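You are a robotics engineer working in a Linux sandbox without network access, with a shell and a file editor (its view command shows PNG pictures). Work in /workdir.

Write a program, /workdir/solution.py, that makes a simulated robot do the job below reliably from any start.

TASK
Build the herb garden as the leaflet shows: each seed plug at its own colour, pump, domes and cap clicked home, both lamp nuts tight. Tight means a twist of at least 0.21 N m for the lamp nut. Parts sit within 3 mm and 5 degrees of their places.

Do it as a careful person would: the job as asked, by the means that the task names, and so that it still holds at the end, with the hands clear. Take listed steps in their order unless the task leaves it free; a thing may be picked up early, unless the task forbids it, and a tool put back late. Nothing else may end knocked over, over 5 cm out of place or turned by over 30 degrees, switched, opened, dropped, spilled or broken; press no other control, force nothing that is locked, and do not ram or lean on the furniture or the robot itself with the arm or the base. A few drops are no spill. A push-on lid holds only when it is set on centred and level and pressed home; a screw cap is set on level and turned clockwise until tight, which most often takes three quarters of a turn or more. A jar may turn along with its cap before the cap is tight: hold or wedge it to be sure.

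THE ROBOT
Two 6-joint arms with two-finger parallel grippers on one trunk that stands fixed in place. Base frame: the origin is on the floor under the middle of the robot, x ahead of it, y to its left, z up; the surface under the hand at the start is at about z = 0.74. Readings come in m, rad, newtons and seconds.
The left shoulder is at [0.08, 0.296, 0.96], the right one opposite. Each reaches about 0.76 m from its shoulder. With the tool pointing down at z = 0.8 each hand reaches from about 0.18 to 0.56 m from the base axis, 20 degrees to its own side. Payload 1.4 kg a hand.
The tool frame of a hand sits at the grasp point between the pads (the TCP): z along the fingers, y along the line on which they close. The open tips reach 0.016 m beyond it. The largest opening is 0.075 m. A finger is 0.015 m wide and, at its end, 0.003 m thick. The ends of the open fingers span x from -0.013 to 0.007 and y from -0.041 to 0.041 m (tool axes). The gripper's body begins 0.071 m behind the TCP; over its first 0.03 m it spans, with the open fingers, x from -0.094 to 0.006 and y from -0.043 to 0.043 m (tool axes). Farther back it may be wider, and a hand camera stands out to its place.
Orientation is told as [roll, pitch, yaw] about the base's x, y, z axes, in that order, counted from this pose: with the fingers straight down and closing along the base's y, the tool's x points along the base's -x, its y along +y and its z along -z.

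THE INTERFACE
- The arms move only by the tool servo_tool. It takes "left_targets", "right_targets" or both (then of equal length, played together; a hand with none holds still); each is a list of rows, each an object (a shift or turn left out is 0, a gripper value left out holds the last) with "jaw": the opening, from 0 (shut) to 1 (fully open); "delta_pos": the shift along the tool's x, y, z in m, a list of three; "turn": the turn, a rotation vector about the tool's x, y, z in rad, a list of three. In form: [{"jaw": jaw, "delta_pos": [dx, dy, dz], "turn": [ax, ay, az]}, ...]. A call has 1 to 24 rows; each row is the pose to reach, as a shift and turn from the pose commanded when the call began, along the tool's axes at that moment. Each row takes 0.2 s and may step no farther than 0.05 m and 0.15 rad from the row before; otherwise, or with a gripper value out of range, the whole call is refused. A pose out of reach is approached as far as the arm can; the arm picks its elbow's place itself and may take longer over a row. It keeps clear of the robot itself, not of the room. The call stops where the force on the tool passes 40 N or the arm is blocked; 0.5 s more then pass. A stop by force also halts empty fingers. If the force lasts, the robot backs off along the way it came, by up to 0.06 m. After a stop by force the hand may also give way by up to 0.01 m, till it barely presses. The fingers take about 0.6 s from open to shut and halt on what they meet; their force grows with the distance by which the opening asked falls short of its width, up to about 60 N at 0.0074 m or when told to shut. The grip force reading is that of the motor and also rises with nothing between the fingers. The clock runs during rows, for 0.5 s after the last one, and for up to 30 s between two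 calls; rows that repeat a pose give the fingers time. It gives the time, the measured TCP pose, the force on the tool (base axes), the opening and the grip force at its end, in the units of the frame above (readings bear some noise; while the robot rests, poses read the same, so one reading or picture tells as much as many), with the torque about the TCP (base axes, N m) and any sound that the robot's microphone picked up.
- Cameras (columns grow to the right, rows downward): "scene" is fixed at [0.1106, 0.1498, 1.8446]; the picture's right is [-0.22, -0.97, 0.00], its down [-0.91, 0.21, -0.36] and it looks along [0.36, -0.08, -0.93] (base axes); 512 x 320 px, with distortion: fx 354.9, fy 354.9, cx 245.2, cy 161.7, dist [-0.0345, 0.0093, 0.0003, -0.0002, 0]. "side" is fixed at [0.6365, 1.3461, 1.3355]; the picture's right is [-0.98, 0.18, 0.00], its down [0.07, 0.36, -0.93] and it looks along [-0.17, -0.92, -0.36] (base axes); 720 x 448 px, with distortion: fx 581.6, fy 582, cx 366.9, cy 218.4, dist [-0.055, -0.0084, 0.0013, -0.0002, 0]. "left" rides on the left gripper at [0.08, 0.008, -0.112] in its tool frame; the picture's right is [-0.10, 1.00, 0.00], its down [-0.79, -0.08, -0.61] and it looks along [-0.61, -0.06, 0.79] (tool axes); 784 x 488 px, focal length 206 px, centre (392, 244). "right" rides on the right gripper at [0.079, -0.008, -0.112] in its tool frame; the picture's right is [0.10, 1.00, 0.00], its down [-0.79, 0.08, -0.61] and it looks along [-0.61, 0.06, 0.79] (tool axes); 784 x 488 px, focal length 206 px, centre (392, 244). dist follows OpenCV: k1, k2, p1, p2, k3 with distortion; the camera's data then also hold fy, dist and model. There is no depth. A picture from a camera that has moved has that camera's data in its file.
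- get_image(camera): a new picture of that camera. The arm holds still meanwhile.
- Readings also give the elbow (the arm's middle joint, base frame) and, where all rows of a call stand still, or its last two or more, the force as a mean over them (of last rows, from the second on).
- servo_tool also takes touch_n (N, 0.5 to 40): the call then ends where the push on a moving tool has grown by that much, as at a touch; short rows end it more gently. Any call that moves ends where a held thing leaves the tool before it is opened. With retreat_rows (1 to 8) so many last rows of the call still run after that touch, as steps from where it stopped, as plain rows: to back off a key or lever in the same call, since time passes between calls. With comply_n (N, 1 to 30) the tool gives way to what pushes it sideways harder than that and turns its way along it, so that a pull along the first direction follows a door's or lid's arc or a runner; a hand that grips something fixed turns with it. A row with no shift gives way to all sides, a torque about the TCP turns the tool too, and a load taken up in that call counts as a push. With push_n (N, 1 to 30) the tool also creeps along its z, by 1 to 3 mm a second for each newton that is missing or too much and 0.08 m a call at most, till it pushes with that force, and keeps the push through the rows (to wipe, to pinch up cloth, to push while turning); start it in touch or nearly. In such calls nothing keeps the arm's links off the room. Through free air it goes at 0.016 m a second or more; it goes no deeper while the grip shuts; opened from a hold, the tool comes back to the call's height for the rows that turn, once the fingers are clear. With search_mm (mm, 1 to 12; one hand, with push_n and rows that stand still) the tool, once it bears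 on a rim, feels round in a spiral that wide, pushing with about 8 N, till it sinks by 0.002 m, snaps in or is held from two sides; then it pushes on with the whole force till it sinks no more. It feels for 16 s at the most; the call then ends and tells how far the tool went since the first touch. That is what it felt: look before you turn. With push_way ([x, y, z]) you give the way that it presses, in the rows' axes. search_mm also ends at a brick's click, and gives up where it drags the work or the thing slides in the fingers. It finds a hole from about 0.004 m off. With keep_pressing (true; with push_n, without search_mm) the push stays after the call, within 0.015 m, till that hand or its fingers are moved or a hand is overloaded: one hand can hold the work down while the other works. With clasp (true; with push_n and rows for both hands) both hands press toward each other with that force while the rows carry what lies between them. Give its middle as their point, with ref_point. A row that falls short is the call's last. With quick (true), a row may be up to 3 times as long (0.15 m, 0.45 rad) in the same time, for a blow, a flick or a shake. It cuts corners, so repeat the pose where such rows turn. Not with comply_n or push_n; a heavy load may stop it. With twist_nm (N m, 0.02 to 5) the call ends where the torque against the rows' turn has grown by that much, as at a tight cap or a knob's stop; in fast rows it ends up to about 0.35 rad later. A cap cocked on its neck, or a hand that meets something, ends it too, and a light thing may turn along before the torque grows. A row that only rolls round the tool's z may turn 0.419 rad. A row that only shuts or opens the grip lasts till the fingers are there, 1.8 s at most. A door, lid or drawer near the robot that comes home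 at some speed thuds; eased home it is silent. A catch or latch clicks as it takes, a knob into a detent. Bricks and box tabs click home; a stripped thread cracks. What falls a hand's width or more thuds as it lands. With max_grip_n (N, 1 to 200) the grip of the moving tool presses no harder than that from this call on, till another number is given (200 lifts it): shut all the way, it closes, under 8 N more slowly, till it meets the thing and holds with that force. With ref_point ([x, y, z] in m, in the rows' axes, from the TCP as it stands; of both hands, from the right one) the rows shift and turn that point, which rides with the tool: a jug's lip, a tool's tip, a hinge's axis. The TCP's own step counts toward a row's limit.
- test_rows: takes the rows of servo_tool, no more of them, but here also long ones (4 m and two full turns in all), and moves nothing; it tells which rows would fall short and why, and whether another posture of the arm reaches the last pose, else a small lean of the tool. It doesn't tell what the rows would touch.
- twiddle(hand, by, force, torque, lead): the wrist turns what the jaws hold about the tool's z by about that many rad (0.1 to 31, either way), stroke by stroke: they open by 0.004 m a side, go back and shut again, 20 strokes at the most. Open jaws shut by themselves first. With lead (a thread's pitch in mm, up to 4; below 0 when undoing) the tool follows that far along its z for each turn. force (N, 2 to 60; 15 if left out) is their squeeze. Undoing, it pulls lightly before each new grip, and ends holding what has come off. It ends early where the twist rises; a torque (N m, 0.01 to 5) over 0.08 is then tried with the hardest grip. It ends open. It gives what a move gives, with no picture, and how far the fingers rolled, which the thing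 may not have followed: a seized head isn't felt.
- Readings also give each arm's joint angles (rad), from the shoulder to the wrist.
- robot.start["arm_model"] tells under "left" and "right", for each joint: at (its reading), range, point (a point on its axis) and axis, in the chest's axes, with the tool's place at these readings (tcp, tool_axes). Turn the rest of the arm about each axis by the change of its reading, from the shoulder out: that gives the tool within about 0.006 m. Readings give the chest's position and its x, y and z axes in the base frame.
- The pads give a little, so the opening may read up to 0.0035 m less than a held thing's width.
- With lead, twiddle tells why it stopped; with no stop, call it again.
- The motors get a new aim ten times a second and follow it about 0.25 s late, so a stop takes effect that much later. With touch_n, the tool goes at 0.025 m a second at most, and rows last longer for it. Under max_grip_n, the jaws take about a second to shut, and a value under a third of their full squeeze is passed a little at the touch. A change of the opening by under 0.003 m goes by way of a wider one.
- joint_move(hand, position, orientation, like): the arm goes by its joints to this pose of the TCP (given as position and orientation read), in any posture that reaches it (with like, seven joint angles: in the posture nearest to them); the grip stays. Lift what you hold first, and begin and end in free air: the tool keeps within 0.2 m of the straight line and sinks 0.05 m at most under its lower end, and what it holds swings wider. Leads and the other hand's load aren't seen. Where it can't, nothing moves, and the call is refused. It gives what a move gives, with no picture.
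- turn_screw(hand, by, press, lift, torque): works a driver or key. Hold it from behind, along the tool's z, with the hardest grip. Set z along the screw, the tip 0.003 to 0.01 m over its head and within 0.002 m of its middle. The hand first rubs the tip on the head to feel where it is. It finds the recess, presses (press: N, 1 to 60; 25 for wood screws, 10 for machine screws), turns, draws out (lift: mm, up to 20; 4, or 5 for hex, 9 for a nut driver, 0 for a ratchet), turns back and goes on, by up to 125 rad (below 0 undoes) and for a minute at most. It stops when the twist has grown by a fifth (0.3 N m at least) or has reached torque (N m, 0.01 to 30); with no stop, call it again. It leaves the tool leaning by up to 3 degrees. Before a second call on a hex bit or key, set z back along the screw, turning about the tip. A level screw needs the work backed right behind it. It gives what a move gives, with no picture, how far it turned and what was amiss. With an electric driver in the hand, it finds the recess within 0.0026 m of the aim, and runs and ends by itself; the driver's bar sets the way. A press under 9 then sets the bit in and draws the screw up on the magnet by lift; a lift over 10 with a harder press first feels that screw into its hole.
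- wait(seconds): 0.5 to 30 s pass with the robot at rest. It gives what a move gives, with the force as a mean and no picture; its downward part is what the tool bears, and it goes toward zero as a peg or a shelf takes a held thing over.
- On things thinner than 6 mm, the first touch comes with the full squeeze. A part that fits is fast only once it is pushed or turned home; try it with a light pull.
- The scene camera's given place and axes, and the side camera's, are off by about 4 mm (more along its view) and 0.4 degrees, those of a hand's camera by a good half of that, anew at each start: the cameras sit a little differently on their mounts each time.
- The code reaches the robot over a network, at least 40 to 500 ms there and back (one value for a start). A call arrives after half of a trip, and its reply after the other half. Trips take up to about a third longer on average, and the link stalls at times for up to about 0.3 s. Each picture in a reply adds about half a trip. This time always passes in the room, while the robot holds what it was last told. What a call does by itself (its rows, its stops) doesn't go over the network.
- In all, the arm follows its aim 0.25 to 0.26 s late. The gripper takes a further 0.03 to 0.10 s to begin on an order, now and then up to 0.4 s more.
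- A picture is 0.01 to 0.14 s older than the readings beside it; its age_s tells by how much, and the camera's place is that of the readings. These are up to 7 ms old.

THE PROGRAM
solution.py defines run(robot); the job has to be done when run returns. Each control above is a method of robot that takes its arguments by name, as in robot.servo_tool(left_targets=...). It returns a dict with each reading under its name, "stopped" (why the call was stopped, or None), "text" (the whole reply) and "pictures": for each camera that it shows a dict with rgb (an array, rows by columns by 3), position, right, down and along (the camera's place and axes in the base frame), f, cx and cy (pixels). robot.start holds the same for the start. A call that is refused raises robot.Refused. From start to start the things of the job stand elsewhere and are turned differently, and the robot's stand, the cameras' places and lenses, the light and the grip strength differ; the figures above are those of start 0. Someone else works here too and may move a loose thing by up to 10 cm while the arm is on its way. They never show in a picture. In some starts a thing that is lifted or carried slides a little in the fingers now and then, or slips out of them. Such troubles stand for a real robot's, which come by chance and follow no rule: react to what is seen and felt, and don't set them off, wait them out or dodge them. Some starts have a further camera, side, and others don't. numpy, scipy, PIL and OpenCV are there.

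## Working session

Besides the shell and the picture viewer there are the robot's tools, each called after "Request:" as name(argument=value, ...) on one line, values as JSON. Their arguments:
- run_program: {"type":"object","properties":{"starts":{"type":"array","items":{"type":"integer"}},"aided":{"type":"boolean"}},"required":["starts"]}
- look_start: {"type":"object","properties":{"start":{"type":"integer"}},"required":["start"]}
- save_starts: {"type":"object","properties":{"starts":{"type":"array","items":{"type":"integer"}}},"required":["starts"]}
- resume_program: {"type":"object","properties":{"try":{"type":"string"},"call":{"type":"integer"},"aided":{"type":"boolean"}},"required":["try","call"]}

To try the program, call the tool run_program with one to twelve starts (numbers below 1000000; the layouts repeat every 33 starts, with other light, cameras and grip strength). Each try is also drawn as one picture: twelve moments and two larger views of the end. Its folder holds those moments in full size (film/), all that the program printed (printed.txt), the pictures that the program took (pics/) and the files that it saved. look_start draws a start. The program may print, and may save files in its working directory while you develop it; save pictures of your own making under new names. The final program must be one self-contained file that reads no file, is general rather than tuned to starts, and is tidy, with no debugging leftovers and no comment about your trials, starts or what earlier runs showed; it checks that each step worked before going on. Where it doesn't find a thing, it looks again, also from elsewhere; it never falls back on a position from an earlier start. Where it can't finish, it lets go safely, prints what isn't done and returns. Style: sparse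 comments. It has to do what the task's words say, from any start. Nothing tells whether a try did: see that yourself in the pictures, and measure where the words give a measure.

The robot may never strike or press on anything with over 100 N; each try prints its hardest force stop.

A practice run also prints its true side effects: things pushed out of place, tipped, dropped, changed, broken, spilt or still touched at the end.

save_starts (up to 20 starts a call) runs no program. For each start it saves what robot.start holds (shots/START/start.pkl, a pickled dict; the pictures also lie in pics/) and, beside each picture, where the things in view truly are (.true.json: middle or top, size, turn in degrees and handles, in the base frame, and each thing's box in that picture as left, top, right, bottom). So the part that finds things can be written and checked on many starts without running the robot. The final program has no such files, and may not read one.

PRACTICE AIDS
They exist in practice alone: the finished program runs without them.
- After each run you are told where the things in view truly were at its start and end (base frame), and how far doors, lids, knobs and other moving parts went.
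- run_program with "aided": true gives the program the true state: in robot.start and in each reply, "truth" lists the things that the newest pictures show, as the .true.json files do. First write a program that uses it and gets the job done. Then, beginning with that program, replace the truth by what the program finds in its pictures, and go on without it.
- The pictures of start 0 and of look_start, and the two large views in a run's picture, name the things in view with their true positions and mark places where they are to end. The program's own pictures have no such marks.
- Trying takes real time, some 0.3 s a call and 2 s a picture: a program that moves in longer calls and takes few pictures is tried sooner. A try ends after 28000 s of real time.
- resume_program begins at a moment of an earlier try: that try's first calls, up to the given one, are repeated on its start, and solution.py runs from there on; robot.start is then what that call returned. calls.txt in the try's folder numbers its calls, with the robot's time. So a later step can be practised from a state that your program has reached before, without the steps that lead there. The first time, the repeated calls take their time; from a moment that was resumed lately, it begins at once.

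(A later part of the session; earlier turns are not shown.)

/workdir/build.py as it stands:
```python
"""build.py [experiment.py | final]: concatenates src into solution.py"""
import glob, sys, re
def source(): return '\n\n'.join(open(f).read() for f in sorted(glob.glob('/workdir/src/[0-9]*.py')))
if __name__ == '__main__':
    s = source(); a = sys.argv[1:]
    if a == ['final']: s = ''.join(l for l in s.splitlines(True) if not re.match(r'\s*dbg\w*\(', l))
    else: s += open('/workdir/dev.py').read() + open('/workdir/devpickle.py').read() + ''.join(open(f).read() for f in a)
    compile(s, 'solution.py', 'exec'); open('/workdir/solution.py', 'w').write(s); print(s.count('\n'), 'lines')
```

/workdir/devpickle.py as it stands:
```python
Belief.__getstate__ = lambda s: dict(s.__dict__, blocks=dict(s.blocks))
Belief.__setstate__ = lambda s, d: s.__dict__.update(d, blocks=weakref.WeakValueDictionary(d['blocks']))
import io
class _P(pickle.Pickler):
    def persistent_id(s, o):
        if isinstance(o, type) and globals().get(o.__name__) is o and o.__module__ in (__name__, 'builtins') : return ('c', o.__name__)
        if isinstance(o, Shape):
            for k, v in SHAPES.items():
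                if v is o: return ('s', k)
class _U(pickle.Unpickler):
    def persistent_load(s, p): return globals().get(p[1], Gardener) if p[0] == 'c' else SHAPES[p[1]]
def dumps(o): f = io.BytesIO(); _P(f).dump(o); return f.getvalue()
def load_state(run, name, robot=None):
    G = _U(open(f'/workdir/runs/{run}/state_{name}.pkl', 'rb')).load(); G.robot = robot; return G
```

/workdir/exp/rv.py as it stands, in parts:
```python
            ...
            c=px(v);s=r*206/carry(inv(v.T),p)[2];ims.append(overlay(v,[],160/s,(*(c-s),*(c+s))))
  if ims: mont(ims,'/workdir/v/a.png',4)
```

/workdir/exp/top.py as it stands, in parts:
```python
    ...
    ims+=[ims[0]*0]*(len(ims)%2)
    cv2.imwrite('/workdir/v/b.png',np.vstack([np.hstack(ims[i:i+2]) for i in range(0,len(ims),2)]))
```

Request:
run_program(starts=[372,373,374,375,376,377,378,379,380,381,382,383])

```text
start 372: the program ran to its end; ended at 1406 s after 792 calls; force stops 0; side effects: none; picture: runs/048_start372/film.png
truly, at the start (base frame, m): garden tank middle [0.526, 0.053, 0.775], turned -93.0 degrees; pod deck middle [0.385, 0.377, 0.751], turned 3.0 degrees; pod basket middle [0.268, 0.511, 0.764], turned -148.0 degrees; basil seed plug middle [0.417, -0.037, 0.77], turned 118.0 degrees; pod basket middle [0.71, 0.368, 0.764], turned -144.0 degrees; thyme seed plug middle [0.43, -0.175, 0.776], turned -90.0 degrees; pod basket middle [0.458, 0.602, 0.764], turned -93.0 degrees; dill seed plug middle [0.547, -0.172, 0.776], turned -14.0 degrees; pod basket middle [0.415, 0.498, 0.764], turned 14.0 degrees; chive seed plug middle [0.31, -0.175, 0.776], turned -90.0 degrees; lamp bar middle [0.253, 0.059, 0.748], turned -83.0 degrees; lamp post middle [0.411, -0.354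, 0.835], turned -97.0 degrees; lamp post middle [0.494, -0.364, 0.835], turned -97.0 degrees; water pump middle [0.365, 0.237, 0.758], turned 22.0 degrees; pod dome middle [0.252, -0.281, 0.758], turned 120.0 degrees; pod dome middle [0.33, -0.334, 0.758], turned -98.0 degrees
truly, at the end (base frame, m): garden tank middle [0.417, 0.048, 0.775], turned -93.0 degrees; pod deck middle [0.416, 0.047, 0.813], turned -93.0 degrees; pod basket middle [0.413, -0.012, 0.795], turned 133.0 degrees; basil seed plug middle [0.42, 0.166, 0.805], turned -164.0 degrees; pod basket middle [0.418, 0.105, 0.795], turned -157.0 degrees; thyme seed plug middle [0.417, 0.104, 0.805], turned -65.0 degrees; pod basket middle [0.411, -0.072, 0.795], turned 179.0 degrees; dill seed plug middle [0.412, -0.012, 0.805], turned 14.0 degrees; pod basket middle [0.42, 0.165, 0.795], turned -67.0 degrees; chive seed plug middle [0.411, -0.072, 0.805], turned -92.0 degrees; lamp bar middle [0.417, 0.048, 0.938], turned -93.0 degrees; lamp post middle [0.424, 0.214, 0.867], turned -5.0 degrees; lamp post middle [0.409, -0.119, 0.868], turned -95.0 degrees; water pump middle [0.417, 0.048, 0.766], turned 88.0 degrees; pod dome middle [0.413, -0.012, 0.829], turned 87.0 degrees; pod dome middle [0.411, -0.072, 0.829], turned -111.0 degrees

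start 373: the program ran to its end; ended at 1273 s after 832 calls; force stops 0; side effects: none; picture: runs/048_start373/film.png
truly, at the start (base frame, m): garden tank middle [0.547, 0.045, 0.775], turned -86.0 degrees; pod deck middle [0.52, 0.337, 0.751], turned -8.0 degrees; pod basket middle [0.577, 0.533, 0.764], turned -51.0 degrees; basil seed plug middle [0.478, -0.178, 0.77], turned 129.0 degrees; pod basket middle [0.38, 0.51, 0.764], turned -70.0 degrees; thyme seed plug middle [0.545, -0.231, 0.776], turned -88.0 degrees; pod basket middle [0.498, 0.464, 0.764], turned 171.0 degrees; dill seed plug middle [0.674, -0.088, 0.77], turned 9.0 degrees; pod basket middle [0.734, 0.425, 0.764], turned -160.0 degrees; chive seed plug middle [0.379, -0.24, 0.776], turned 63.0 degrees; lamp bar middle [0.358, 0.02, 0.748], turned 90.0 degrees; lamp post middle [0.431, -0.413, 0.835], turned -97.0 degrees; lamp post middle [0.514, -0.424, 0.835], turned -97.0 degrees; water pump middle [0.429, 0.163, 0.758], turned -67.0 degrees; pod dome middle [0.405, -0.331, 0.758], turned -105.0 degrees; pod dome middle [0.489, -0.34, 0.758], turned 84.0 degrees
truly, at the end (base frame, m): garden tank middle [0.478, 0.003, 0.775], turned -89.0 degrees; pod deck middle [0.477, 0.003, 0.813], turned -89.0 degrees; pod basket middle [0.478, -0.115, 0.795], turned -123.0 degrees; basil seed plug middle [0.474, 0.122, 0.805], turned 172.0 degrees; pod basket middle [0.477, -0.055, 0.795], turned -139.0 degrees; thyme seed plug middle [0.475, 0.062, 0.805], turned -48.0 degrees; pod basket middle [0.474, 0.122, 0.795], turned 114.0 degrees; dill seed plug middle [0.476, -0.056, 0.805], turned -20.0 degrees; pod basket middle [0.475, 0.062, 0.795], turned 151.0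 degrees; chive seed plug middle [0.477, -0.115, 0.805], turned 85.0 degrees; lamp bar middle [0.476, 0.003, 0.938], turned 91.0 degrees; lamp post middle [0.475, 0.169, 0.868], turned -1.0 degrees; lamp post middle [0.48, -0.163, 0.868], turned -92.0 degrees; water pump middle [0.478, 0.003, 0.766], turned -89.0 degrees; pod dome middle [0.474, 0.122, 0.829], turned -34.0 degrees; pod dome middle [0.477, -0.055, 0.829], turned 105.0 degrees

start 374: the program ran to its end; ended at 1615 s after 960 calls; force stops 0; side effects: none; picture: runs/048_start374/film.png
truly, at the start (base frame, m): garden tank middle [0.527, -0.047, 0.775], turned -90.0 degrees; pod deck middle [0.415, 0.239, 0.751], turned 0.0 degrees; pod basket middle [0.452, 0.446, 0.764], turned 75.0 degrees; basil seed plug middle [0.405, -0.267, 0.77], turned -19.0 degrees; pod basket middle [0.388, 0.438, 0.764], turned -91.0 degrees; thyme seed plug middle [0.501, -0.369, 0.77], turned 123.0 degrees; pod basket middle [0.696, 0.247, 0.764], turned 90.0 degrees; dill seed plug middle [0.577, -0.283, 0.77], turned 72.0 degrees; pod basket middle [0.31, 0.389, 0.764], turned 118.0 degrees; chive seed plug middle [0.36, -0.325, 0.776], turned -90.0 degrees; lamp bar middle [0.323, -0.043, 0.748], turned -95.0 degrees; lamp post middle [0.386, -0.494, 0.835], turned -101.0 degrees; lamp post middle [0.469, -0.51, 0.835], turned -101.0 degrees; water pump middle [0.414, 0.085, 0.758], turned -91.0 degrees; pod dome middle [0.311, -0.403, 0.758], turned -150.0 degrees; pod dome middle [0.395, -0.418, 0.758], turned -83.0 degrees
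truly, at the end (base frame, m): garden tank middle [0.465, -0.017, 0.775], turned -90.0 degrees; pod deck middle [0.464, -0.018, 0.813], turned -90.0 degrees; pod basket middle [0.463, -0.136, 0.795], turned 15.0 degrees; basil seed plug middle [0.463, 0.1, 0.805], turned 21.0 degrees; pod basket middle [0.464, -0.076, 0.795], turned -150.0 degrees; thyme seed plug middle [0.462, 0.039, 0.805], turned 173.0 degrees; pod basket middle [0.463, 0.1, 0.795], turned 60.0 degrees; dill seed plug middle [0.463, -0.076, 0.805], turned 102.0 degrees; pod basket middle [0.463, 0.04, 0.795], turned 58.0 degrees; chive seed plug middle [0.463, -0.136, 0.805], turned -78.0 degrees; lamp bar middle [0.465, -0.016, 0.938], turned -90.0 degrees; lamp post middle [0.464, 0.15, 0.867], turned -2.0 degrees; lamp post middle [0.465, -0.183, 0.868], turned -93.0 degrees; water pump middle [0.465, -0.017, 0.766], turned -89.0 degrees; pod dome middle [0.463, -0.136, 0.829], turned -101.0 degrees; pod dome middle [0.463, 0.04, 0.829], turned -25.0 degrees

start 375: the program ran to its end; ended at 1210 s after 735 calls; force stops 0; side effects: none; picture: runs/048_start375/film.png
truly, at the start (base frame, m): garden tank middle [0.495, -0.042, 0.775], turned -96.0 degrees; pod deck middle [0.395, 0.215, 0.751], turned 0.0 degrees; pod basket middle [0.292, 0.352, 0.764], turned -73.0 degrees; basil seed plug middle [0.38, -0.192, 0.77], turned 111.0 degrees; pod basket middle [0.635, 0.376, 0.764], turned 66.0 degrees; thyme seed plug middle [0.482, -0.274, 0.77], turned 16.0 degrees; pod basket middle [0.642, 0.294, 0.764], turned -47.0 degrees; dill seed plug middle [0.626, -0.313, 0.77], turned -34.0 degrees; pod basket middle [0.541, 0.357, 0.764], turned 35.0 degrees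; chive seed plug middle [0.325, -0.229, 0.77], turned 108.0 degrees; lamp bar middle [0.244, -0.084, 0.748], turned -93.0 degrees; lamp post middle [0.414, -0.51, 0.835], turned -111.0 degrees; lamp post middle [0.492, -0.54, 0.835], turned -111.0 degrees; water pump middle [0.369, 0.062, 0.758], turned -7.0 degrees; pod dome middle [0.274, -0.396, 0.758], turned -134.0 degrees; pod dome middle [0.343, -0.398, 0.758], turned -101.0 degrees
truly, at the end (base frame, m): garden tank middle [0.414, -0.043, 0.775], turned -84.0 degrees; pod deck middle [0.413, -0.042, 0.813], turned -84.0 degrees; pod basket middle [0.4, 0.076, 0.795], turned -128.0 degrees; basil seed plug middle [0.399, 0.077, 0.805], turned 148.0 degrees; pod basket middle [0.424, -0.16, 0.795], turned 3.0 degrees; thyme seed plug middle [0.405, 0.016, 0.805], turned 52.0 degrees; pod basket middle [0.406, 0.015, 0.795], turned -78.0 degrees; dill seed plug middle [0.417, -0.1, 0.805], turned -9.0 degrees; pod basket middle [0.418, -0.1, 0.795], turned -9.0 degrees; chive seed plug middle [0.424, -0.16, 0.805], turned 103.0 degrees; lamp bar middle [0.413, -0.042, 0.938], turned -84.0 degrees; lamp post middle [0.397, 0.123, 0.867], turned 3.0 degrees; lamp post middle [0.43, -0.208, 0.867], turned -87.0 degrees; water pump middle [0.414, -0.043, 0.766], turned -85.0 degrees; pod dome middle [0.418, -0.1, 0.829], turned -49.0 degrees; pod dome middle [0.4, 0.076, 0.829], turned -35.0 degrees

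start 376: the program ran to its end; ended at 1311 s after 855 calls; force stops 0; side effects: none; picture: runs/048_start376/film.png
truly, at the start (base frame, m): garden tank middle [0.543, -0.027, 0.775], turned -87.0 degrees; pod deck middle [0.398, 0.247, 0.751], turned 6.0 degrees; pod basket middle [0.509, 0.377, 0.764], turned 5.0 degrees; basil seed plug middle [0.365, -0.147, 0.77], turned -100.0 degrees; pod basket middle [0.438, 0.512, 0.764], turned -123.0 degrees; thyme seed plug middle [0.48, -0.275, 0.776], turned -90.0 degrees; pod basket middle [0.688, 0.423, 0.764], turned -125.0 degrees; dill seed plug middle [0.596, -0.232, 0.771], turned -155.0 degrees; pod basket middle [0.425, 0.414, 0.764], turned -126.0 degrees; chive seed plug middle [0.36, -0.275, 0.776], turned -90.0 degrees; lamp bar middle [0.303, -0.039, 0.748], turned -91.0 degrees; lamp post middle [0.389, -0.483, 0.835], turned -86.0 degrees; lamp post middle [0.473, -0.477, 0.835], turned -86.0 degrees; water pump middle [0.409, 0.078, 0.758], turned 95.0 degrees; pod dome middle [0.305, -0.446, 0.758], turned 105.0 degrees; pod dome middle [0.402, -0.348, 0.758], turned -164.0 degrees
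truly, at the end (base frame, m): garden tank middle [0.436, -0.012, 0.775], turned -91.0 degrees; pod deck middle [0.435, -0.013, 0.813], turned -91.0 degrees; pod basket middle [0.436, 0.106, 0.795], turned -57.0 degrees; basil seed plug middle [0.436, 0.107, 0.805], turned -52.0 degrees; pod basket middle [0.433, -0.131, 0.795], turned 166.0 degrees; thyme seed plug middle [0.434, 0.045, 0.805], turned -53.0 degrees; pod basket middle [0.434, -0.071, 0.795], turned 175.0 degrees; dill seed plug middle [0.435, -0.071, 0.805], turned -42.0 degrees; pod basket middle [0.435, 0.045, 0.795], turned 180.0 degrees; chive seed plug middle [0.433, -0.131, 0.805], turned -61.0 degrees; lamp bar middle [0.436, -0.011, 0.938], turned -91.0 degrees; lamp post middle [0.435, -0.178, 0.867], turned -93.0 degrees; lamp post middle [0.438, 0.154, 0.867], turned -4.0 degrees; water pump middle [0.436, -0.012, 0.766], turned 90.0 degrees; pod dome middle [0.433, -0.131, 0.829], turned -123.0 degrees; pod dome middle [0.436, 0.106, 0.829], turned -75.0 degrees

start 377: the program ran to its end; ended at 1575 s after 918 calls; force stops 0; side effects: none; picture: runs/048_start377/film.png
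truly, at the start (base frame, m): garden tank middle [0.589, -0.007, 0.775], turned -94.0 degrees; pod deck middle [0.48, 0.266, 0.751], turned -3.0 degrees; pod basket middle [0.376, 0.388, 0.764], turned -103.0 degrees; basil seed plug middle [0.461, -0.271, 0.776], turned -92.0 degrees; pod basket middle [0.457, 0.152, 0.764], turned 71.0 degrees; thyme seed plug middle [0.521, -0.274, 0.776], turned -92.0 degrees; pod basket middle [0.613, 0.449, 0.764], turned -15.0 degrees; dill seed plug middle [0.716, -0.251, 0.77], turned -111.0 degrees; pod basket middle [0.535, 0.386, 0.764], turned -41.0 degrees; chive seed plug middle [0.401, -0.269, 0.776], turned -92.0 degrees; lamp bar middle [0.359, -0.04, 0.748], turned -92.0 degrees; lamp post middle [0.455, -0.492, 0.835], turned -72.0 degrees; lamp post middle [0.535, -0.466, 0.835], turned -72.0 degrees; water pump middle [0.457, 0.077, 0.758], turned 16.0 degrees; pod dome middle [0.39, -0.358, 0.758], turned -112.0 degrees; pod dome middle [0.492, -0.357, 0.758], turned -116.0 degrees
truly, at the end (base frame, m): garden tank middle [0.481, -0.004, 0.775], turned -90.0 degrees; pod deck middle [0.48, -0.003, 0.813], turned -90.0 degrees; pod basket middle [0.48, -0.06, 0.795], turned -150.0 degrees; basil seed plug middle [0.479, 0.115, 0.805], turned -53.0 degrees; pod basket middle [0.48, 0.115, 0.795], turned 52.0 degrees; thyme seed plug middle [0.481, 0.056, 0.805], turned -51.0 degrees; pod basket middle [0.479, -0.122, 0.795], turned -75.0 degrees; dill seed plug middle [0.481, -0.06, 0.805], turned -75.0 degrees; pod basket middle [0.481, 0.056, 0.795], turned -77.0 degrees; chive seed plug middle [0.479, -0.123, 0.805], turned -72.0 degrees; lamp bar middle [0.481, -0.003, 0.938], turned -91.0 degrees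; lamp post middle [0.48, -0.17, 0.867], turned -93.0 degrees; lamp post middle [0.482, 0.162, 0.867], turned -2.0 degrees; water pump middle [0.481, -0.004, 0.766], turned 90.0 degrees; pod dome middle [0.481, 0.056, 0.829], turned -71.0 degrees; pod dome middle [0.48, 0.115, 0.829], turned -36.0 degrees

start 378: the program ran to its end; ended at 1399 s after 920 calls; force stops 0; side effects: none; picture: runs/048_start378/film.png
truly, at the start (base frame, m): garden tank middle [0.56, 0.13, 0.775], turned -90.0 degrees; pod deck middle [0.528, 0.477, 0.751], turned -6.0 degrees; pod basket middle [0.448, 0.618, 0.764], turned -41.0 degrees; basil seed plug middle [0.469, -0.087, 0.77], turned 65.0 degrees; pod basket middle [0.318, 0.38, 0.764], turned 101.0 degrees; thyme seed plug middle [0.57, -0.084, 0.77], turned -83.0 degrees; pod basket middle [0.355, 0.611, 0.764], turned -149.0 degrees; dill seed plug middle [0.68, -0.055, 0.77], turned -162.0 degrees; pod basket middle [0.696, 0.269, 0.764], turned 180.0 degrees; chive seed plug middle [0.375, -0.07, 0.77], turned 120.0 degrees; lamp bar middle [0.354, 0.155, 0.748], turned 88.0 degrees; lamp post middle [0.488, -0.299, 0.835], turned -101.0 degrees; lamp post middle [0.57, -0.315, 0.835], turned -101.0 degrees; water pump middle [0.457, 0.356, 0.758], turned -67.0 degrees; pod dome middle [0.341, -0.216, 0.758], turned -91.0 degrees; pod dome middle [0.452, -0.225, 0.758], turned -99.0 degrees
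truly, at the end (base frame, m): garden tank middle [0.474, 0.097, 0.775], turned -93.0 degrees; pod deck middle [0.473, 0.098, 0.813], turned -93.0 degrees; pod basket middle [0.469, 0.039, 0.795], turned -113.0 degrees; basil seed plug middle [0.48, 0.216, 0.805], turned 81.0 degrees; pod basket middle [0.476, 0.156, 0.795], turned 67.0 degrees; thyme seed plug middle [0.476, 0.155, 0.805], turned -94.0 degrees; pod basket middle [0.465, -0.021, 0.795], turned 135.0 degrees; dill seed plug middle [0.469, 0.038, 0.805], turned -154.0 degrees; pod basket middle [0.479, 0.216, 0.795], turned 173.0 degrees; chive seed plug middle [0.465, -0.021, 0.805], turned 157.0 degrees; lamp bar middle [0.473, 0.097, 0.938], turned 86.0 degrees; lamp post middle [0.484, 0.263, 0.867], turned -6.0 degrees; lamp post middle [0.464, -0.068, 0.867], turned -96.0 degrees; water pump middle [0.474, 0.097, 0.766], turned -93.0 degrees; pod dome middle [0.465, -0.021, 0.829], turned -64.0 degrees; pod dome middle [0.469, 0.039, 0.829], turned -52.0 degrees

start 379: the program ran to its end; ended at 1332 s after 791 calls; force stops 0; side effects: none; picture: runs/048_start379/film.png
truly, at the start (base frame, m): garden tank middle [0.56, 0.032, 0.775], turned -84.0 degrees; pod deck middle [0.443, 0.328, 0.751], turned 2.0 degrees; pod basket middle [0.312, 0.441, 0.764], turned 7.0 degrees; basil seed plug middle [0.44, -0.22, 0.776], turned -93.0 degrees; pod basket middle [0.731, 0.3, 0.764], turned -166.0 degrees; thyme seed plug middle [0.5, -0.223, 0.776], turned -93.0 degrees; pod basket middle [0.554, 0.44, 0.764], turned -125.0 degrees; dill seed plug middle [0.559, -0.226, 0.776], turned -93.0 degrees; pod basket middle [0.39, 0.47, 0.764], turned -14.0 degrees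; chive seed plug middle [0.264, -0.243, 0.77], turned 97.0 degrees; lamp bar middle [0.293, 0.042, 0.748], turned -88.0 degrees; lamp post middle [0.518, -0.423, 0.835], turned -81.0 degrees; lamp post middle [0.601, -0.41, 0.835], turned -81.0 degrees; water pump middle [0.419, 0.148, 0.758], turned -88.0 degrees; pod dome middle [0.42, -0.441, 0.758], turned -132.0 degrees; pod dome middle [0.376, -0.316, 0.758], turned -60.0 degrees
truly, at the end (base frame, m): garden tank middle [0.421, 0.002, 0.775], turned -90.0 degrees; pod deck middle [0.42, 0.003, 0.813], turned -90.0 degrees; pod basket middle [0.419, 0.121, 0.795], turned -57.0 degrees; basil seed plug middle [0.419, 0.12, 0.805], turned -62.0 degrees; pod basket middle [0.42, 0.061, 0.795], turned 168.0 degrees; thyme seed plug middle [0.42, 0.061, 0.805], turned -53.0 degrees; pod basket middle [0.42, -0.055, 0.795], turned 174.0 degrees; dill seed plug middle [0.421, -0.055, 0.805], turned -64.0 degrees; pod basket middle [0.42, -0.116, 0.795], turned -91.0 degrees; chive seed plug middle [0.421, -0.116, 0.805], turned 115.0 degrees; lamp bar middle [0.419, 0.002, 0.938], turned -90.0 degrees; lamp post middle [0.421, 0.168, 0.868], turned 178.0 degrees; lamp post middle [0.42, -0.165, 0.868], turned -92.0 degrees; water pump middle [0.421, 0.002, 0.766], turned -89.0 degrees; pod dome middle [0.42, -0.116, 0.829], turned -62.0 degrees; pod dome middle [0.419, 0.121, 0.829], turned 10.0 degrees

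start 380: the program ran to its end; ended at 1341 s after 869 calls; force stops 0; side effects: none; picture: runs/048_start380/film.png
truly, at the start (base frame, m): garden tank middle [0.638, 0.0, 0.775], turned -91.0 degrees; pod deck middle [0.627, 0.32, 0.751], turned 7.0 degrees; pod basket middle [0.466, 0.159, 0.764], turned 84.0 degrees; basil seed plug middle [0.47, -0.275, 0.776], turned -90.0 degrees; pod basket middle [0.353, 0.445, 0.764], turned -67.0 degrees; thyme seed plug middle [0.53, -0.275, 0.776], turned -90.0 degrees; pod basket middle [0.415, 0.316, 0.764], turned 47.0 degrees; dill seed plug middle [0.731, -0.297, 0.77], turned -65.0 degrees; pod basket middle [0.499, 0.459, 0.764], turned -117.0 degrees; chive seed plug middle [0.377, -0.187, 0.77], turned 32.0 degrees; lamp bar middle [0.362, 0.038, 0.748], turned -82.0 degrees; lamp post middle [0.518, -0.455, 0.835], turned -86.0 degrees; lamp post middle [0.602, -0.449, 0.835], turned -86.0 degrees; water pump middle [0.445, 0.1, 0.758], turned -90.0 degrees; pod dome middle [0.372, -0.407, 0.758], turned 143.0 degrees; pod dome middle [0.485, -0.36, 0.758], turned -125.0 degrees
truly, at the end (base frame, m): garden tank middle [0.508, -0.044, 0.775], turned -88.0 degrees; pod deck middle [0.507, -0.043, 0.813], turned -88.0 degrees; pod basket middle [0.503, 0.076, 0.795], turned 74.0 degrees; basil seed plug middle [0.503, 0.075, 0.805], turned -47.0 degrees; pod basket middle [0.511, -0.16, 0.795], turned -156.0 degrees; thyme seed plug middle [0.504, 0.017, 0.805], turned -45.0 degrees; pod basket middle [0.505, 0.016, 0.795], turned 12.0 degrees; dill seed plug middle [0.51, -0.101, 0.805], turned -42.0 degrees; pod basket middle [0.51, -0.101, 0.795], turned 174.0 degrees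; chive seed plug middle [0.512, -0.16, 0.805], turned 3.0 degrees; lamp bar middle [0.508, -0.043, 0.938], turned -88.0 degrees; lamp post middle [0.502, 0.122, 0.868], turned -1.0 degrees; lamp post middle [0.514, -0.209, 0.867], turned -91.0 degrees; water pump middle [0.508, -0.044, 0.766], turned -88.0 degrees; pod dome middle [0.511, -0.16, 0.829], turned -155.0 degrees; pod dome middle [0.503, 0.076, 0.829], turned -62.0 degrees

start 381: the program ran to its end; ended at 1297 s after 805 calls; force stops 0; side effects: none; picture: runs/048_start381/film.png
truly, at the start (base frame, m): garden tank middle [0.51, 0.03, 0.775], turned -90.0 degrees; pod deck middle [0.475, 0.336, 0.751], turned -1.0 degrees; pod basket middle [0.278, 0.442, 0.764], turned -107.0 degrees; basil seed plug middle [0.388, -0.159, 0.77], turned -58.0 degrees; pod basket middle [0.589, 0.483, 0.764], turned 117.0 degrees; thyme seed plug middle [0.48, -0.225, 0.776], turned -90.0 degrees; pod basket middle [0.398, 0.452, 0.764], turned 156.0 degrees; dill seed plug middle [0.54, -0.225, 0.776], turned -90.0 degrees; pod basket middle [0.617, 0.073, 0.764], turned 140.0 degrees; chive seed plug middle [0.263, -0.2, 0.77], turned -58.0 degrees; lamp bar middle [0.319, 0.043, 0.748], turned -87.0 degrees; lamp post middle [0.412, -0.442, 0.835], turned -59.0 degrees; lamp post middle [0.484, -0.398, 0.835], turned -59.0 degrees; water pump middle [0.4, 0.211, 0.758], turned 64.0 degrees; pod dome middle [0.311, -0.306, 0.758], turned -34.0 degrees; pod dome middle [0.428, -0.296, 0.758], turned -86.0 degrees
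truly, at the end (base frame, m): garden tank middle [0.451, -0.008, 0.775], turned -90.0 degrees; pod deck middle [0.45, -0.008, 0.813], turned -90.0 degrees; pod basket middle [0.449, -0.066, 0.795], turned 132.0 degrees; basil seed plug middle [0.449, 0.111, 0.805], turned -18.0 degrees; pod basket middle [0.449, -0.126, 0.795], turned 59.0 degrees; thyme seed plug middle [0.451, 0.049, 0.805], turned -59.0 degrees; pod basket middle [0.45, 0.05, 0.795], turned 102.0 degrees; dill seed plug middle [0.45, -0.065, 0.805], turned -79.0 degrees; pod basket middle [0.449, 0.111, 0.795], turned 125.0 degrees; chive seed plug middle [0.449, -0.126, 0.805], turned -58.0 degrees; lamp bar middle [0.45, -0.008, 0.938], turned -90.0 degrees; lamp post middle [0.451, -0.174, 0.867], turned -3.0 degrees; lamp post middle [0.451, 0.158, 0.867], turned -3.0 degrees; water pump middle [0.451, -0.008, 0.766], turned 90.0 degrees; pod dome middle [0.449, -0.066, 0.829], turned -34.0 degrees; pod dome middle [0.449, 0.111, 0.829], turned -25.0 degrees

start 382: the program ran to its end; ended at 1397 s after 842 calls; force stops 0; side effects: none; picture: runs/048_start382/film.png
truly, at the start (base frame, m): garden tank middle [0.564, 0.011, 0.775], turned -89.0 degrees; pod deck middle [0.481, 0.291, 0.751], turned 1.0 degrees; pod basket middle [0.647, 0.43, 0.764], turned 39.0 degrees; basil seed plug middle [0.394, -0.339, 0.77], turned -46.0 degrees; pod basket middle [0.508, 0.472, 0.764], turned -74.0 degrees; thyme seed plug middle [0.534, -0.276, 0.776], turned -90.0 degrees; pod basket middle [0.429, 0.475, 0.764], turned -99.0 degrees; dill seed plug middle [0.594, -0.276, 0.776], turned -90.0 degrees; pod basket middle [0.706, 0.052, 0.764], turned -133.0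 degrees; chive seed plug middle [0.345, -0.336, 0.77], turned -131.0 degrees; lamp bar middle [0.344, -0.042, 0.748], turned -94.0 degrees; lamp post middle [0.521, -0.458, 0.835], turned -89.0 degrees; lamp post middle [0.605, -0.456, 0.835], turned -89.0 degrees; water pump middle [0.449, 0.112, 0.758], turned 5.0 degrees; pod dome middle [0.357, -0.421, 0.758], turned -39.0 degrees; pod dome middle [0.449, -0.344, 0.758], turned -87.0 degrees
truly, at the end (base frame, m): garden tank middle [0.475, 0.005, 0.775], turned -90.0 degrees; pod deck middle [0.474, 0.004, 0.813], turned -90.0 degrees; pod basket middle [0.474, 0.061, 0.795], turned -6.0 degrees; basil seed plug middle [0.473, 0.121, 0.805], turned 12.0 degrees; pod basket middle [0.473, -0.055, 0.795], turned -120.0 degrees; thyme seed plug middle [0.473, 0.06, 0.805], turned -51.0 degrees; pod basket middle [0.473, -0.114, 0.795], turned -167.0 degrees; dill seed plug middle [0.473, -0.055, 0.805], turned -60.0 degrees; pod basket middle [0.474, 0.122, 0.795], turned -122.0 degrees; chive seed plug middle [0.472, -0.115, 0.805], turned -90.0 degrees; lamp bar middle [0.475, 0.006, 0.938], turned -90.0 degrees; lamp post middle [0.475, 0.171, 0.867], turned -3.0 degrees; lamp post middle [0.474, -0.161, 0.868], turned -93.0 degrees; water pump middle [0.475, 0.005, 0.766], turned 90.0 degrees; pod dome middle [0.473, -0.114, 0.829], turned 21.0 degrees; pod dome middle [0.474, 0.061, 0.829], turned -47.0 degrees

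start 383: the program ran to its end; ended at 1281 s after 803 calls; force stops 0; side effects: none; picture: runs/048_start383/film.png
truly, at the start (base frame, m): garden tank middle [0.535, 0.004, 0.775], turned 89.0 degrees; pod deck middle [0.5, 0.281, 0.751], turned 6.0 degrees; pod basket middle [0.256, 0.542, 0.764], turned 5.0 degrees; basil seed plug middle [0.338, -0.235, 0.776], turned -88.0 degrees; pod basket middle [0.439, 0.439, 0.764], turned -105.0 degrees; thyme seed plug middle [0.366, -0.044, 0.77], turned -52.0 degrees; pod basket middle [0.464, 0.518, 0.764], turned 163.0 degrees; dill seed plug middle [0.602, -0.238, 0.77], turned -18.0 degrees; pod basket middle [0.257, 0.325, 0.764], turned 38.0 degrees; chive seed plug middle [0.265, -0.201, 0.77], turned 18.0 degrees; lamp bar middle [0.251, 0.033, 0.748], turned -91.0 degrees; lamp post middle [0.45, -0.399, 0.835], turned -122.0 degrees; lamp post middle [0.522, -0.443, 0.835], turned -122.0 degrees; water pump middle [0.348, 0.136, 0.758], turned 25.0 degrees; pod dome middle [0.333, -0.426, 0.758], turned 160.0 degrees; pod dome middle [0.346, -0.35, 0.758], turned 56.0 degrees
truly, at the end (base frame, m): garden tank middle [0.41, 0.007, 0.775], turned 90.0 degrees; pod deck middle [0.409, 0.008, 0.813], turned 90.0 degrees; pod basket middle [0.408, 0.125, 0.795], turned -93.0 degrees; basil seed plug middle [0.41, -0.11, 0.805], turned -63.0 degrees; pod basket middle [0.408, -0.051, 0.795], turned -177.0 degrees; thyme seed plug middle [0.408, -0.051, 0.805], turned -71.0 degrees; pod basket middle [0.408, 0.065, 0.795], turned 103.0 degrees; dill seed plug middle [0.407, 0.065, 0.805], turned 22.0 degrees; pod basket middle [0.409, -0.111, 0.795], turned -84.0 degrees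; chive seed plug middle [0.408, 0.125, 0.805], turned 66.0 degrees; lamp bar middle [0.41, 0.006, 0.938], turned -90.0 degrees; lamp post middle [0.41, -0.159, 0.867], turned -92.0 degrees; lamp post middle [0.409, 0.173, 0.867], turned -3.0 degrees; water pump middle [0.41, 0.007, 0.766], turned 90.0 degrees; pod dome middle [0.408, 0.125, 0.829], turned -76.0 degrees; pod dome middle [0.408, -0.051, 0.829], turned 116.0 degrees
```

```bash
cd /workdir; ls runs/048_start372 runs/048_start372/film | head -40; tail -5 runs/048_start372/calls.txt | cut -c1-400; wc -c runs/048_*/printed.txt; grep -c snap runs/048_*/calls.txt
```

```text
runs/048_start372:
calls.txt
film
film.png
pics
printed.txt
solution.py

runs/048_start372/film:
00_0s.png
01_66s.png
02_117s.png
03_169s.png
04_238s.png
05_329s.png
06_505s.png
07_696s.png
08_863s.png
09_1014s.png
10_1252s.png
11_1406s.png
788 1396.4 s servo_tool
789 1397.6 s servo_tool
790 1399.0 s servo_tool
791 1400.6 s servo_tool
792 1406.1 s servo_tool
0 runs/048_start372/printed.txt
0 runs/048_start373/printed.txt
0 runs/048_start374/printed.txt
0 runs/048_start375/printed.txt
0 runs/048_start376/printed.txt
0 runs/048_start377/printed.txt
0 runs/048_start378/printed.txt
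0 runs/048_start379/printed.txt
0 runs/048_start380/printed.txt
0 runs/048_start381/printed.txt
0 runs/048_start382/printed.txt
0 runs/048_start383/printed.txt
0 total
runs/048_start372/calls.txt:0
runs/048_start373/calls.txt:0
runs/048_start374/calls.txt:0
runs/048_start375/calls.txt:0
runs/048_start376/calls.txt:0
runs/048_start377/calls.txt:0
runs/048_start378/calls.txt:0
runs/048_start379/calls.txt:0
runs/048_start380/calls.txt:0
runs/048_start381/calls.txt:0
runs/048_start382/calls.txt:0
runs/048_start383/calls.txt:0
```

View /workdir/runs/048_start383/film.png

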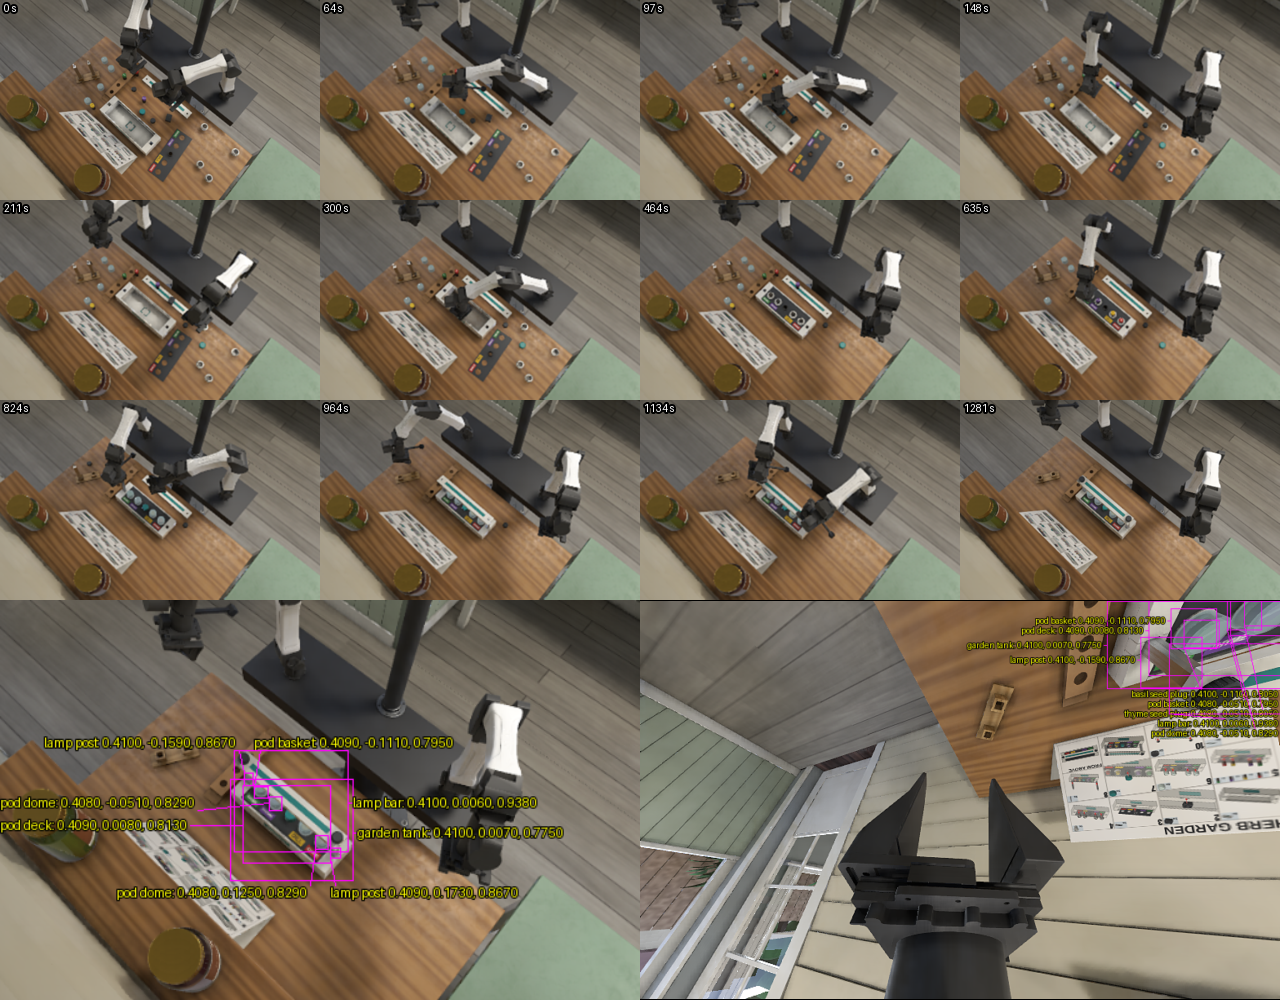

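```bash
cd /workdir && cat > ends.py <<'EOF'
"""ends.py PATTERN: last frame of each run (v/a.png) and last hand pictures (v/b.png)"""
import sys, glob, cv2, numpy as np
runs = sorted(glob.glob('/workdir/runs/' + sys.argv[1]))
def grid(t, n):
    t = t + [0 * t[0]] * (-len(t) % n)
    return np.vstack([np.hstack(t[i:i + n]) for i in range(0, len(t), n)])
A, B = [], []
for r in runs:
    im = cv2.imread(sorted(glob.glob(r + '/film/*.png'))[-1]); h, w = im.shape[:2]
    im = cv2.resize(im[int(h * .25):int(h * .9), int(w * .2):int(w * .8)], (480, 325), interpolation=cv2.INTER_CUBIC)
    cv2.putText(im, r[-3:], (5, 20), 0, .7, (255, 255, 255), 2); A.append(im)
    for s in ('left', 'right'):
        f = sorted(glob.glob(r + f'/pics/*_{s}.png'), key=lambda f: int(f.split('/')[-1].split('_')[0]))[-1]
        im = cv2.imread(f)[100:340, 232:552].copy(); cv2.putText(im, r[-3:] + s[0], (5, 20), 0, .6, (0, 255, 255), 2); B.append(im)
cv2.imwrite('/workdir/v/a.png', grid(A, 4)); cv2.imwrite('/workdir/v/b.png', grid(B, 6)); print(h, w)
EOF
timeout 60 python ends.py "048_*"
```

```text
400 640
```

View /workdir/v/a.png

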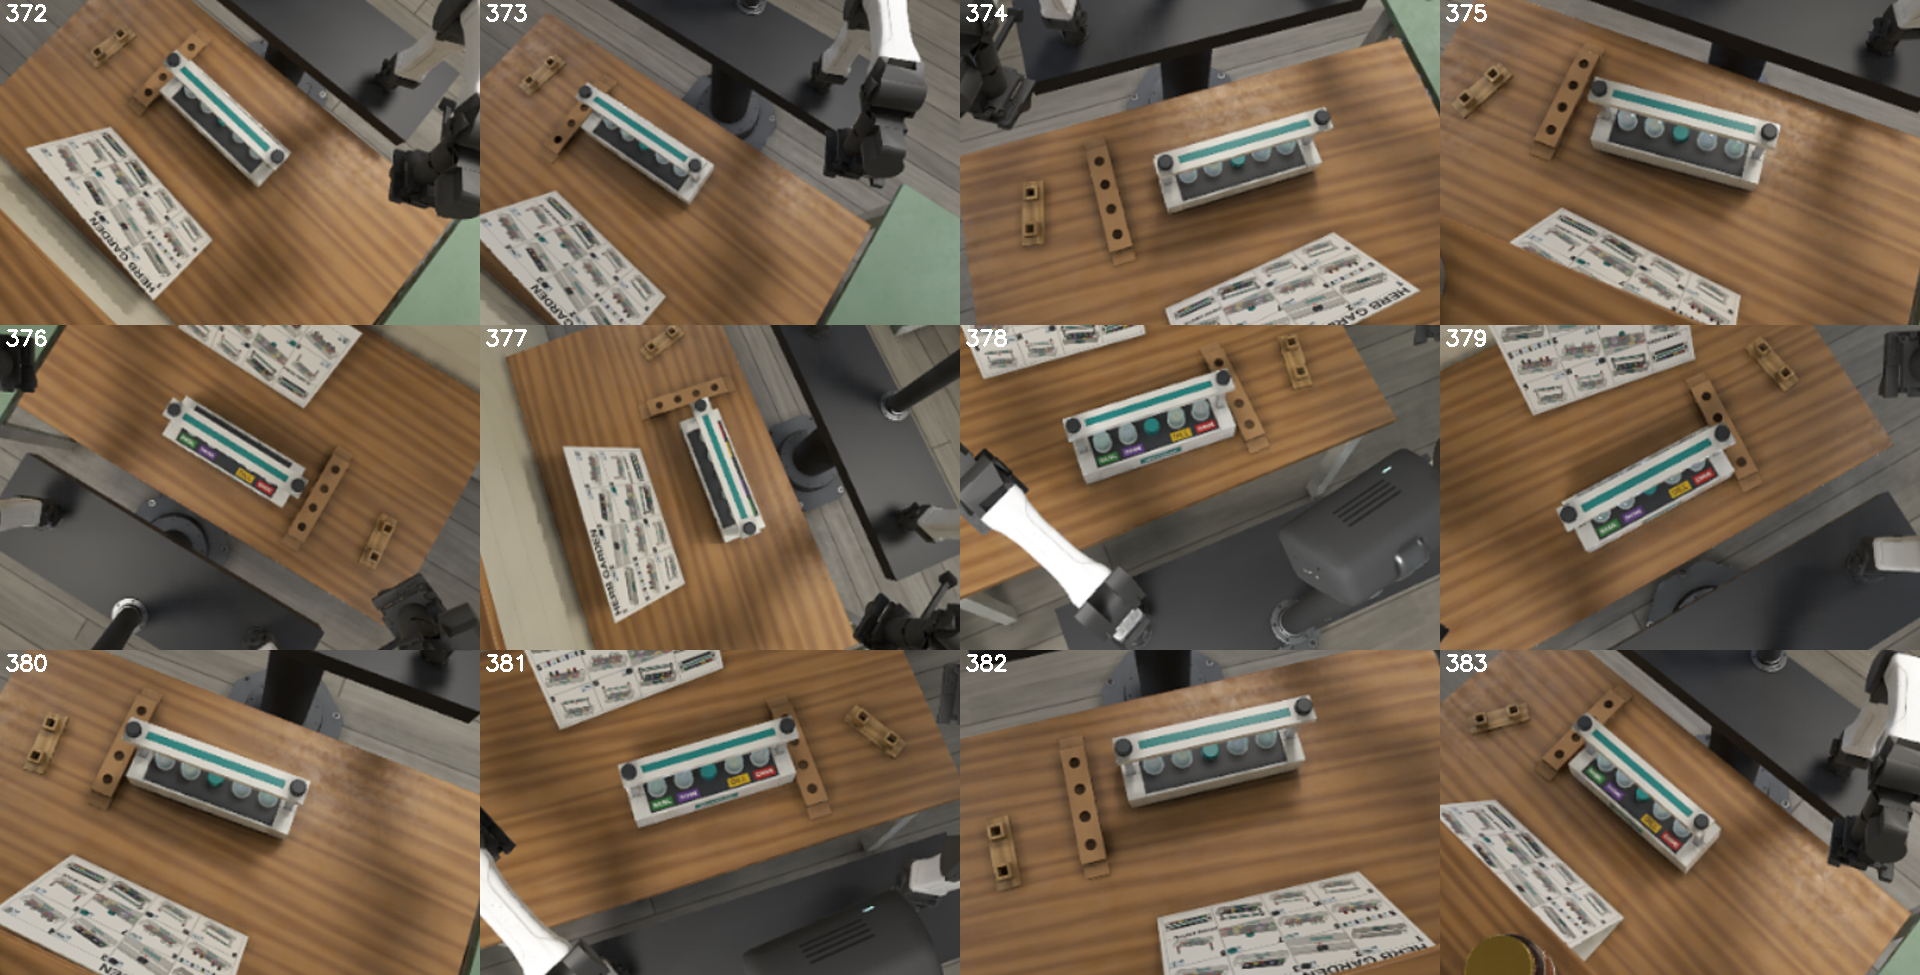

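View /workdir/v/b.png

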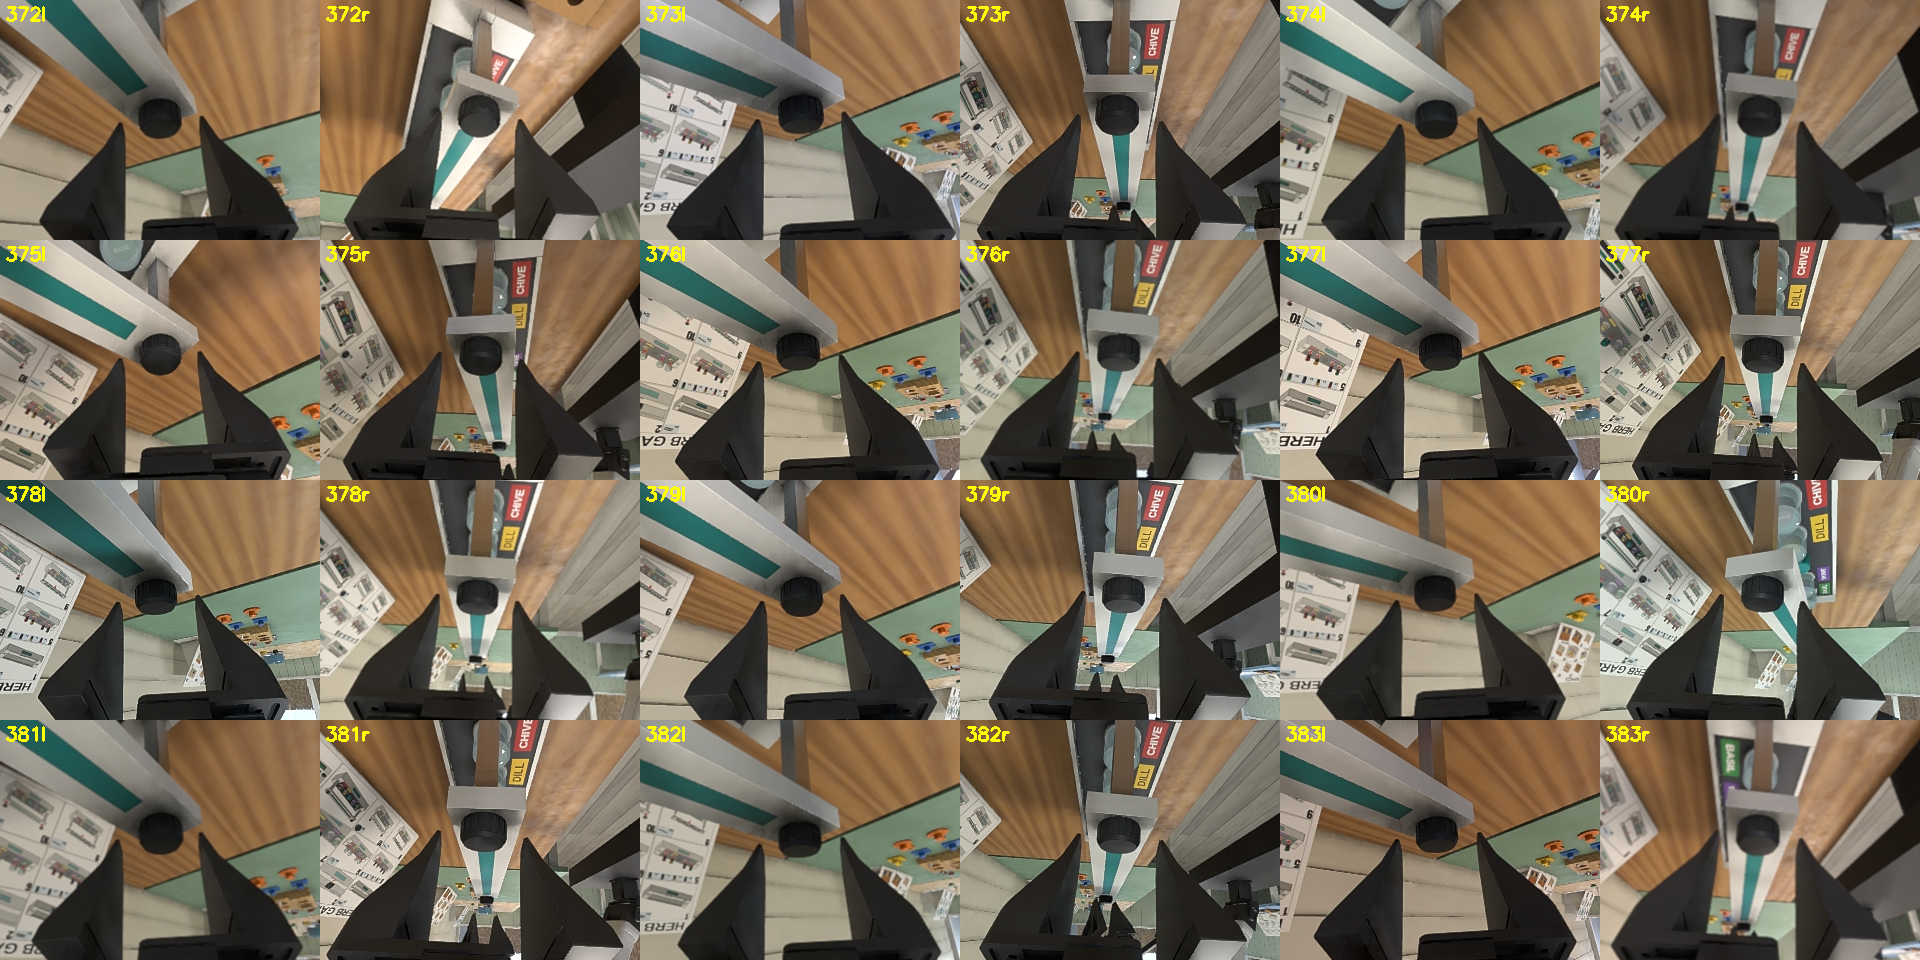

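```bash
cd /workdir && python build.py
```

```text
2827 lines
```

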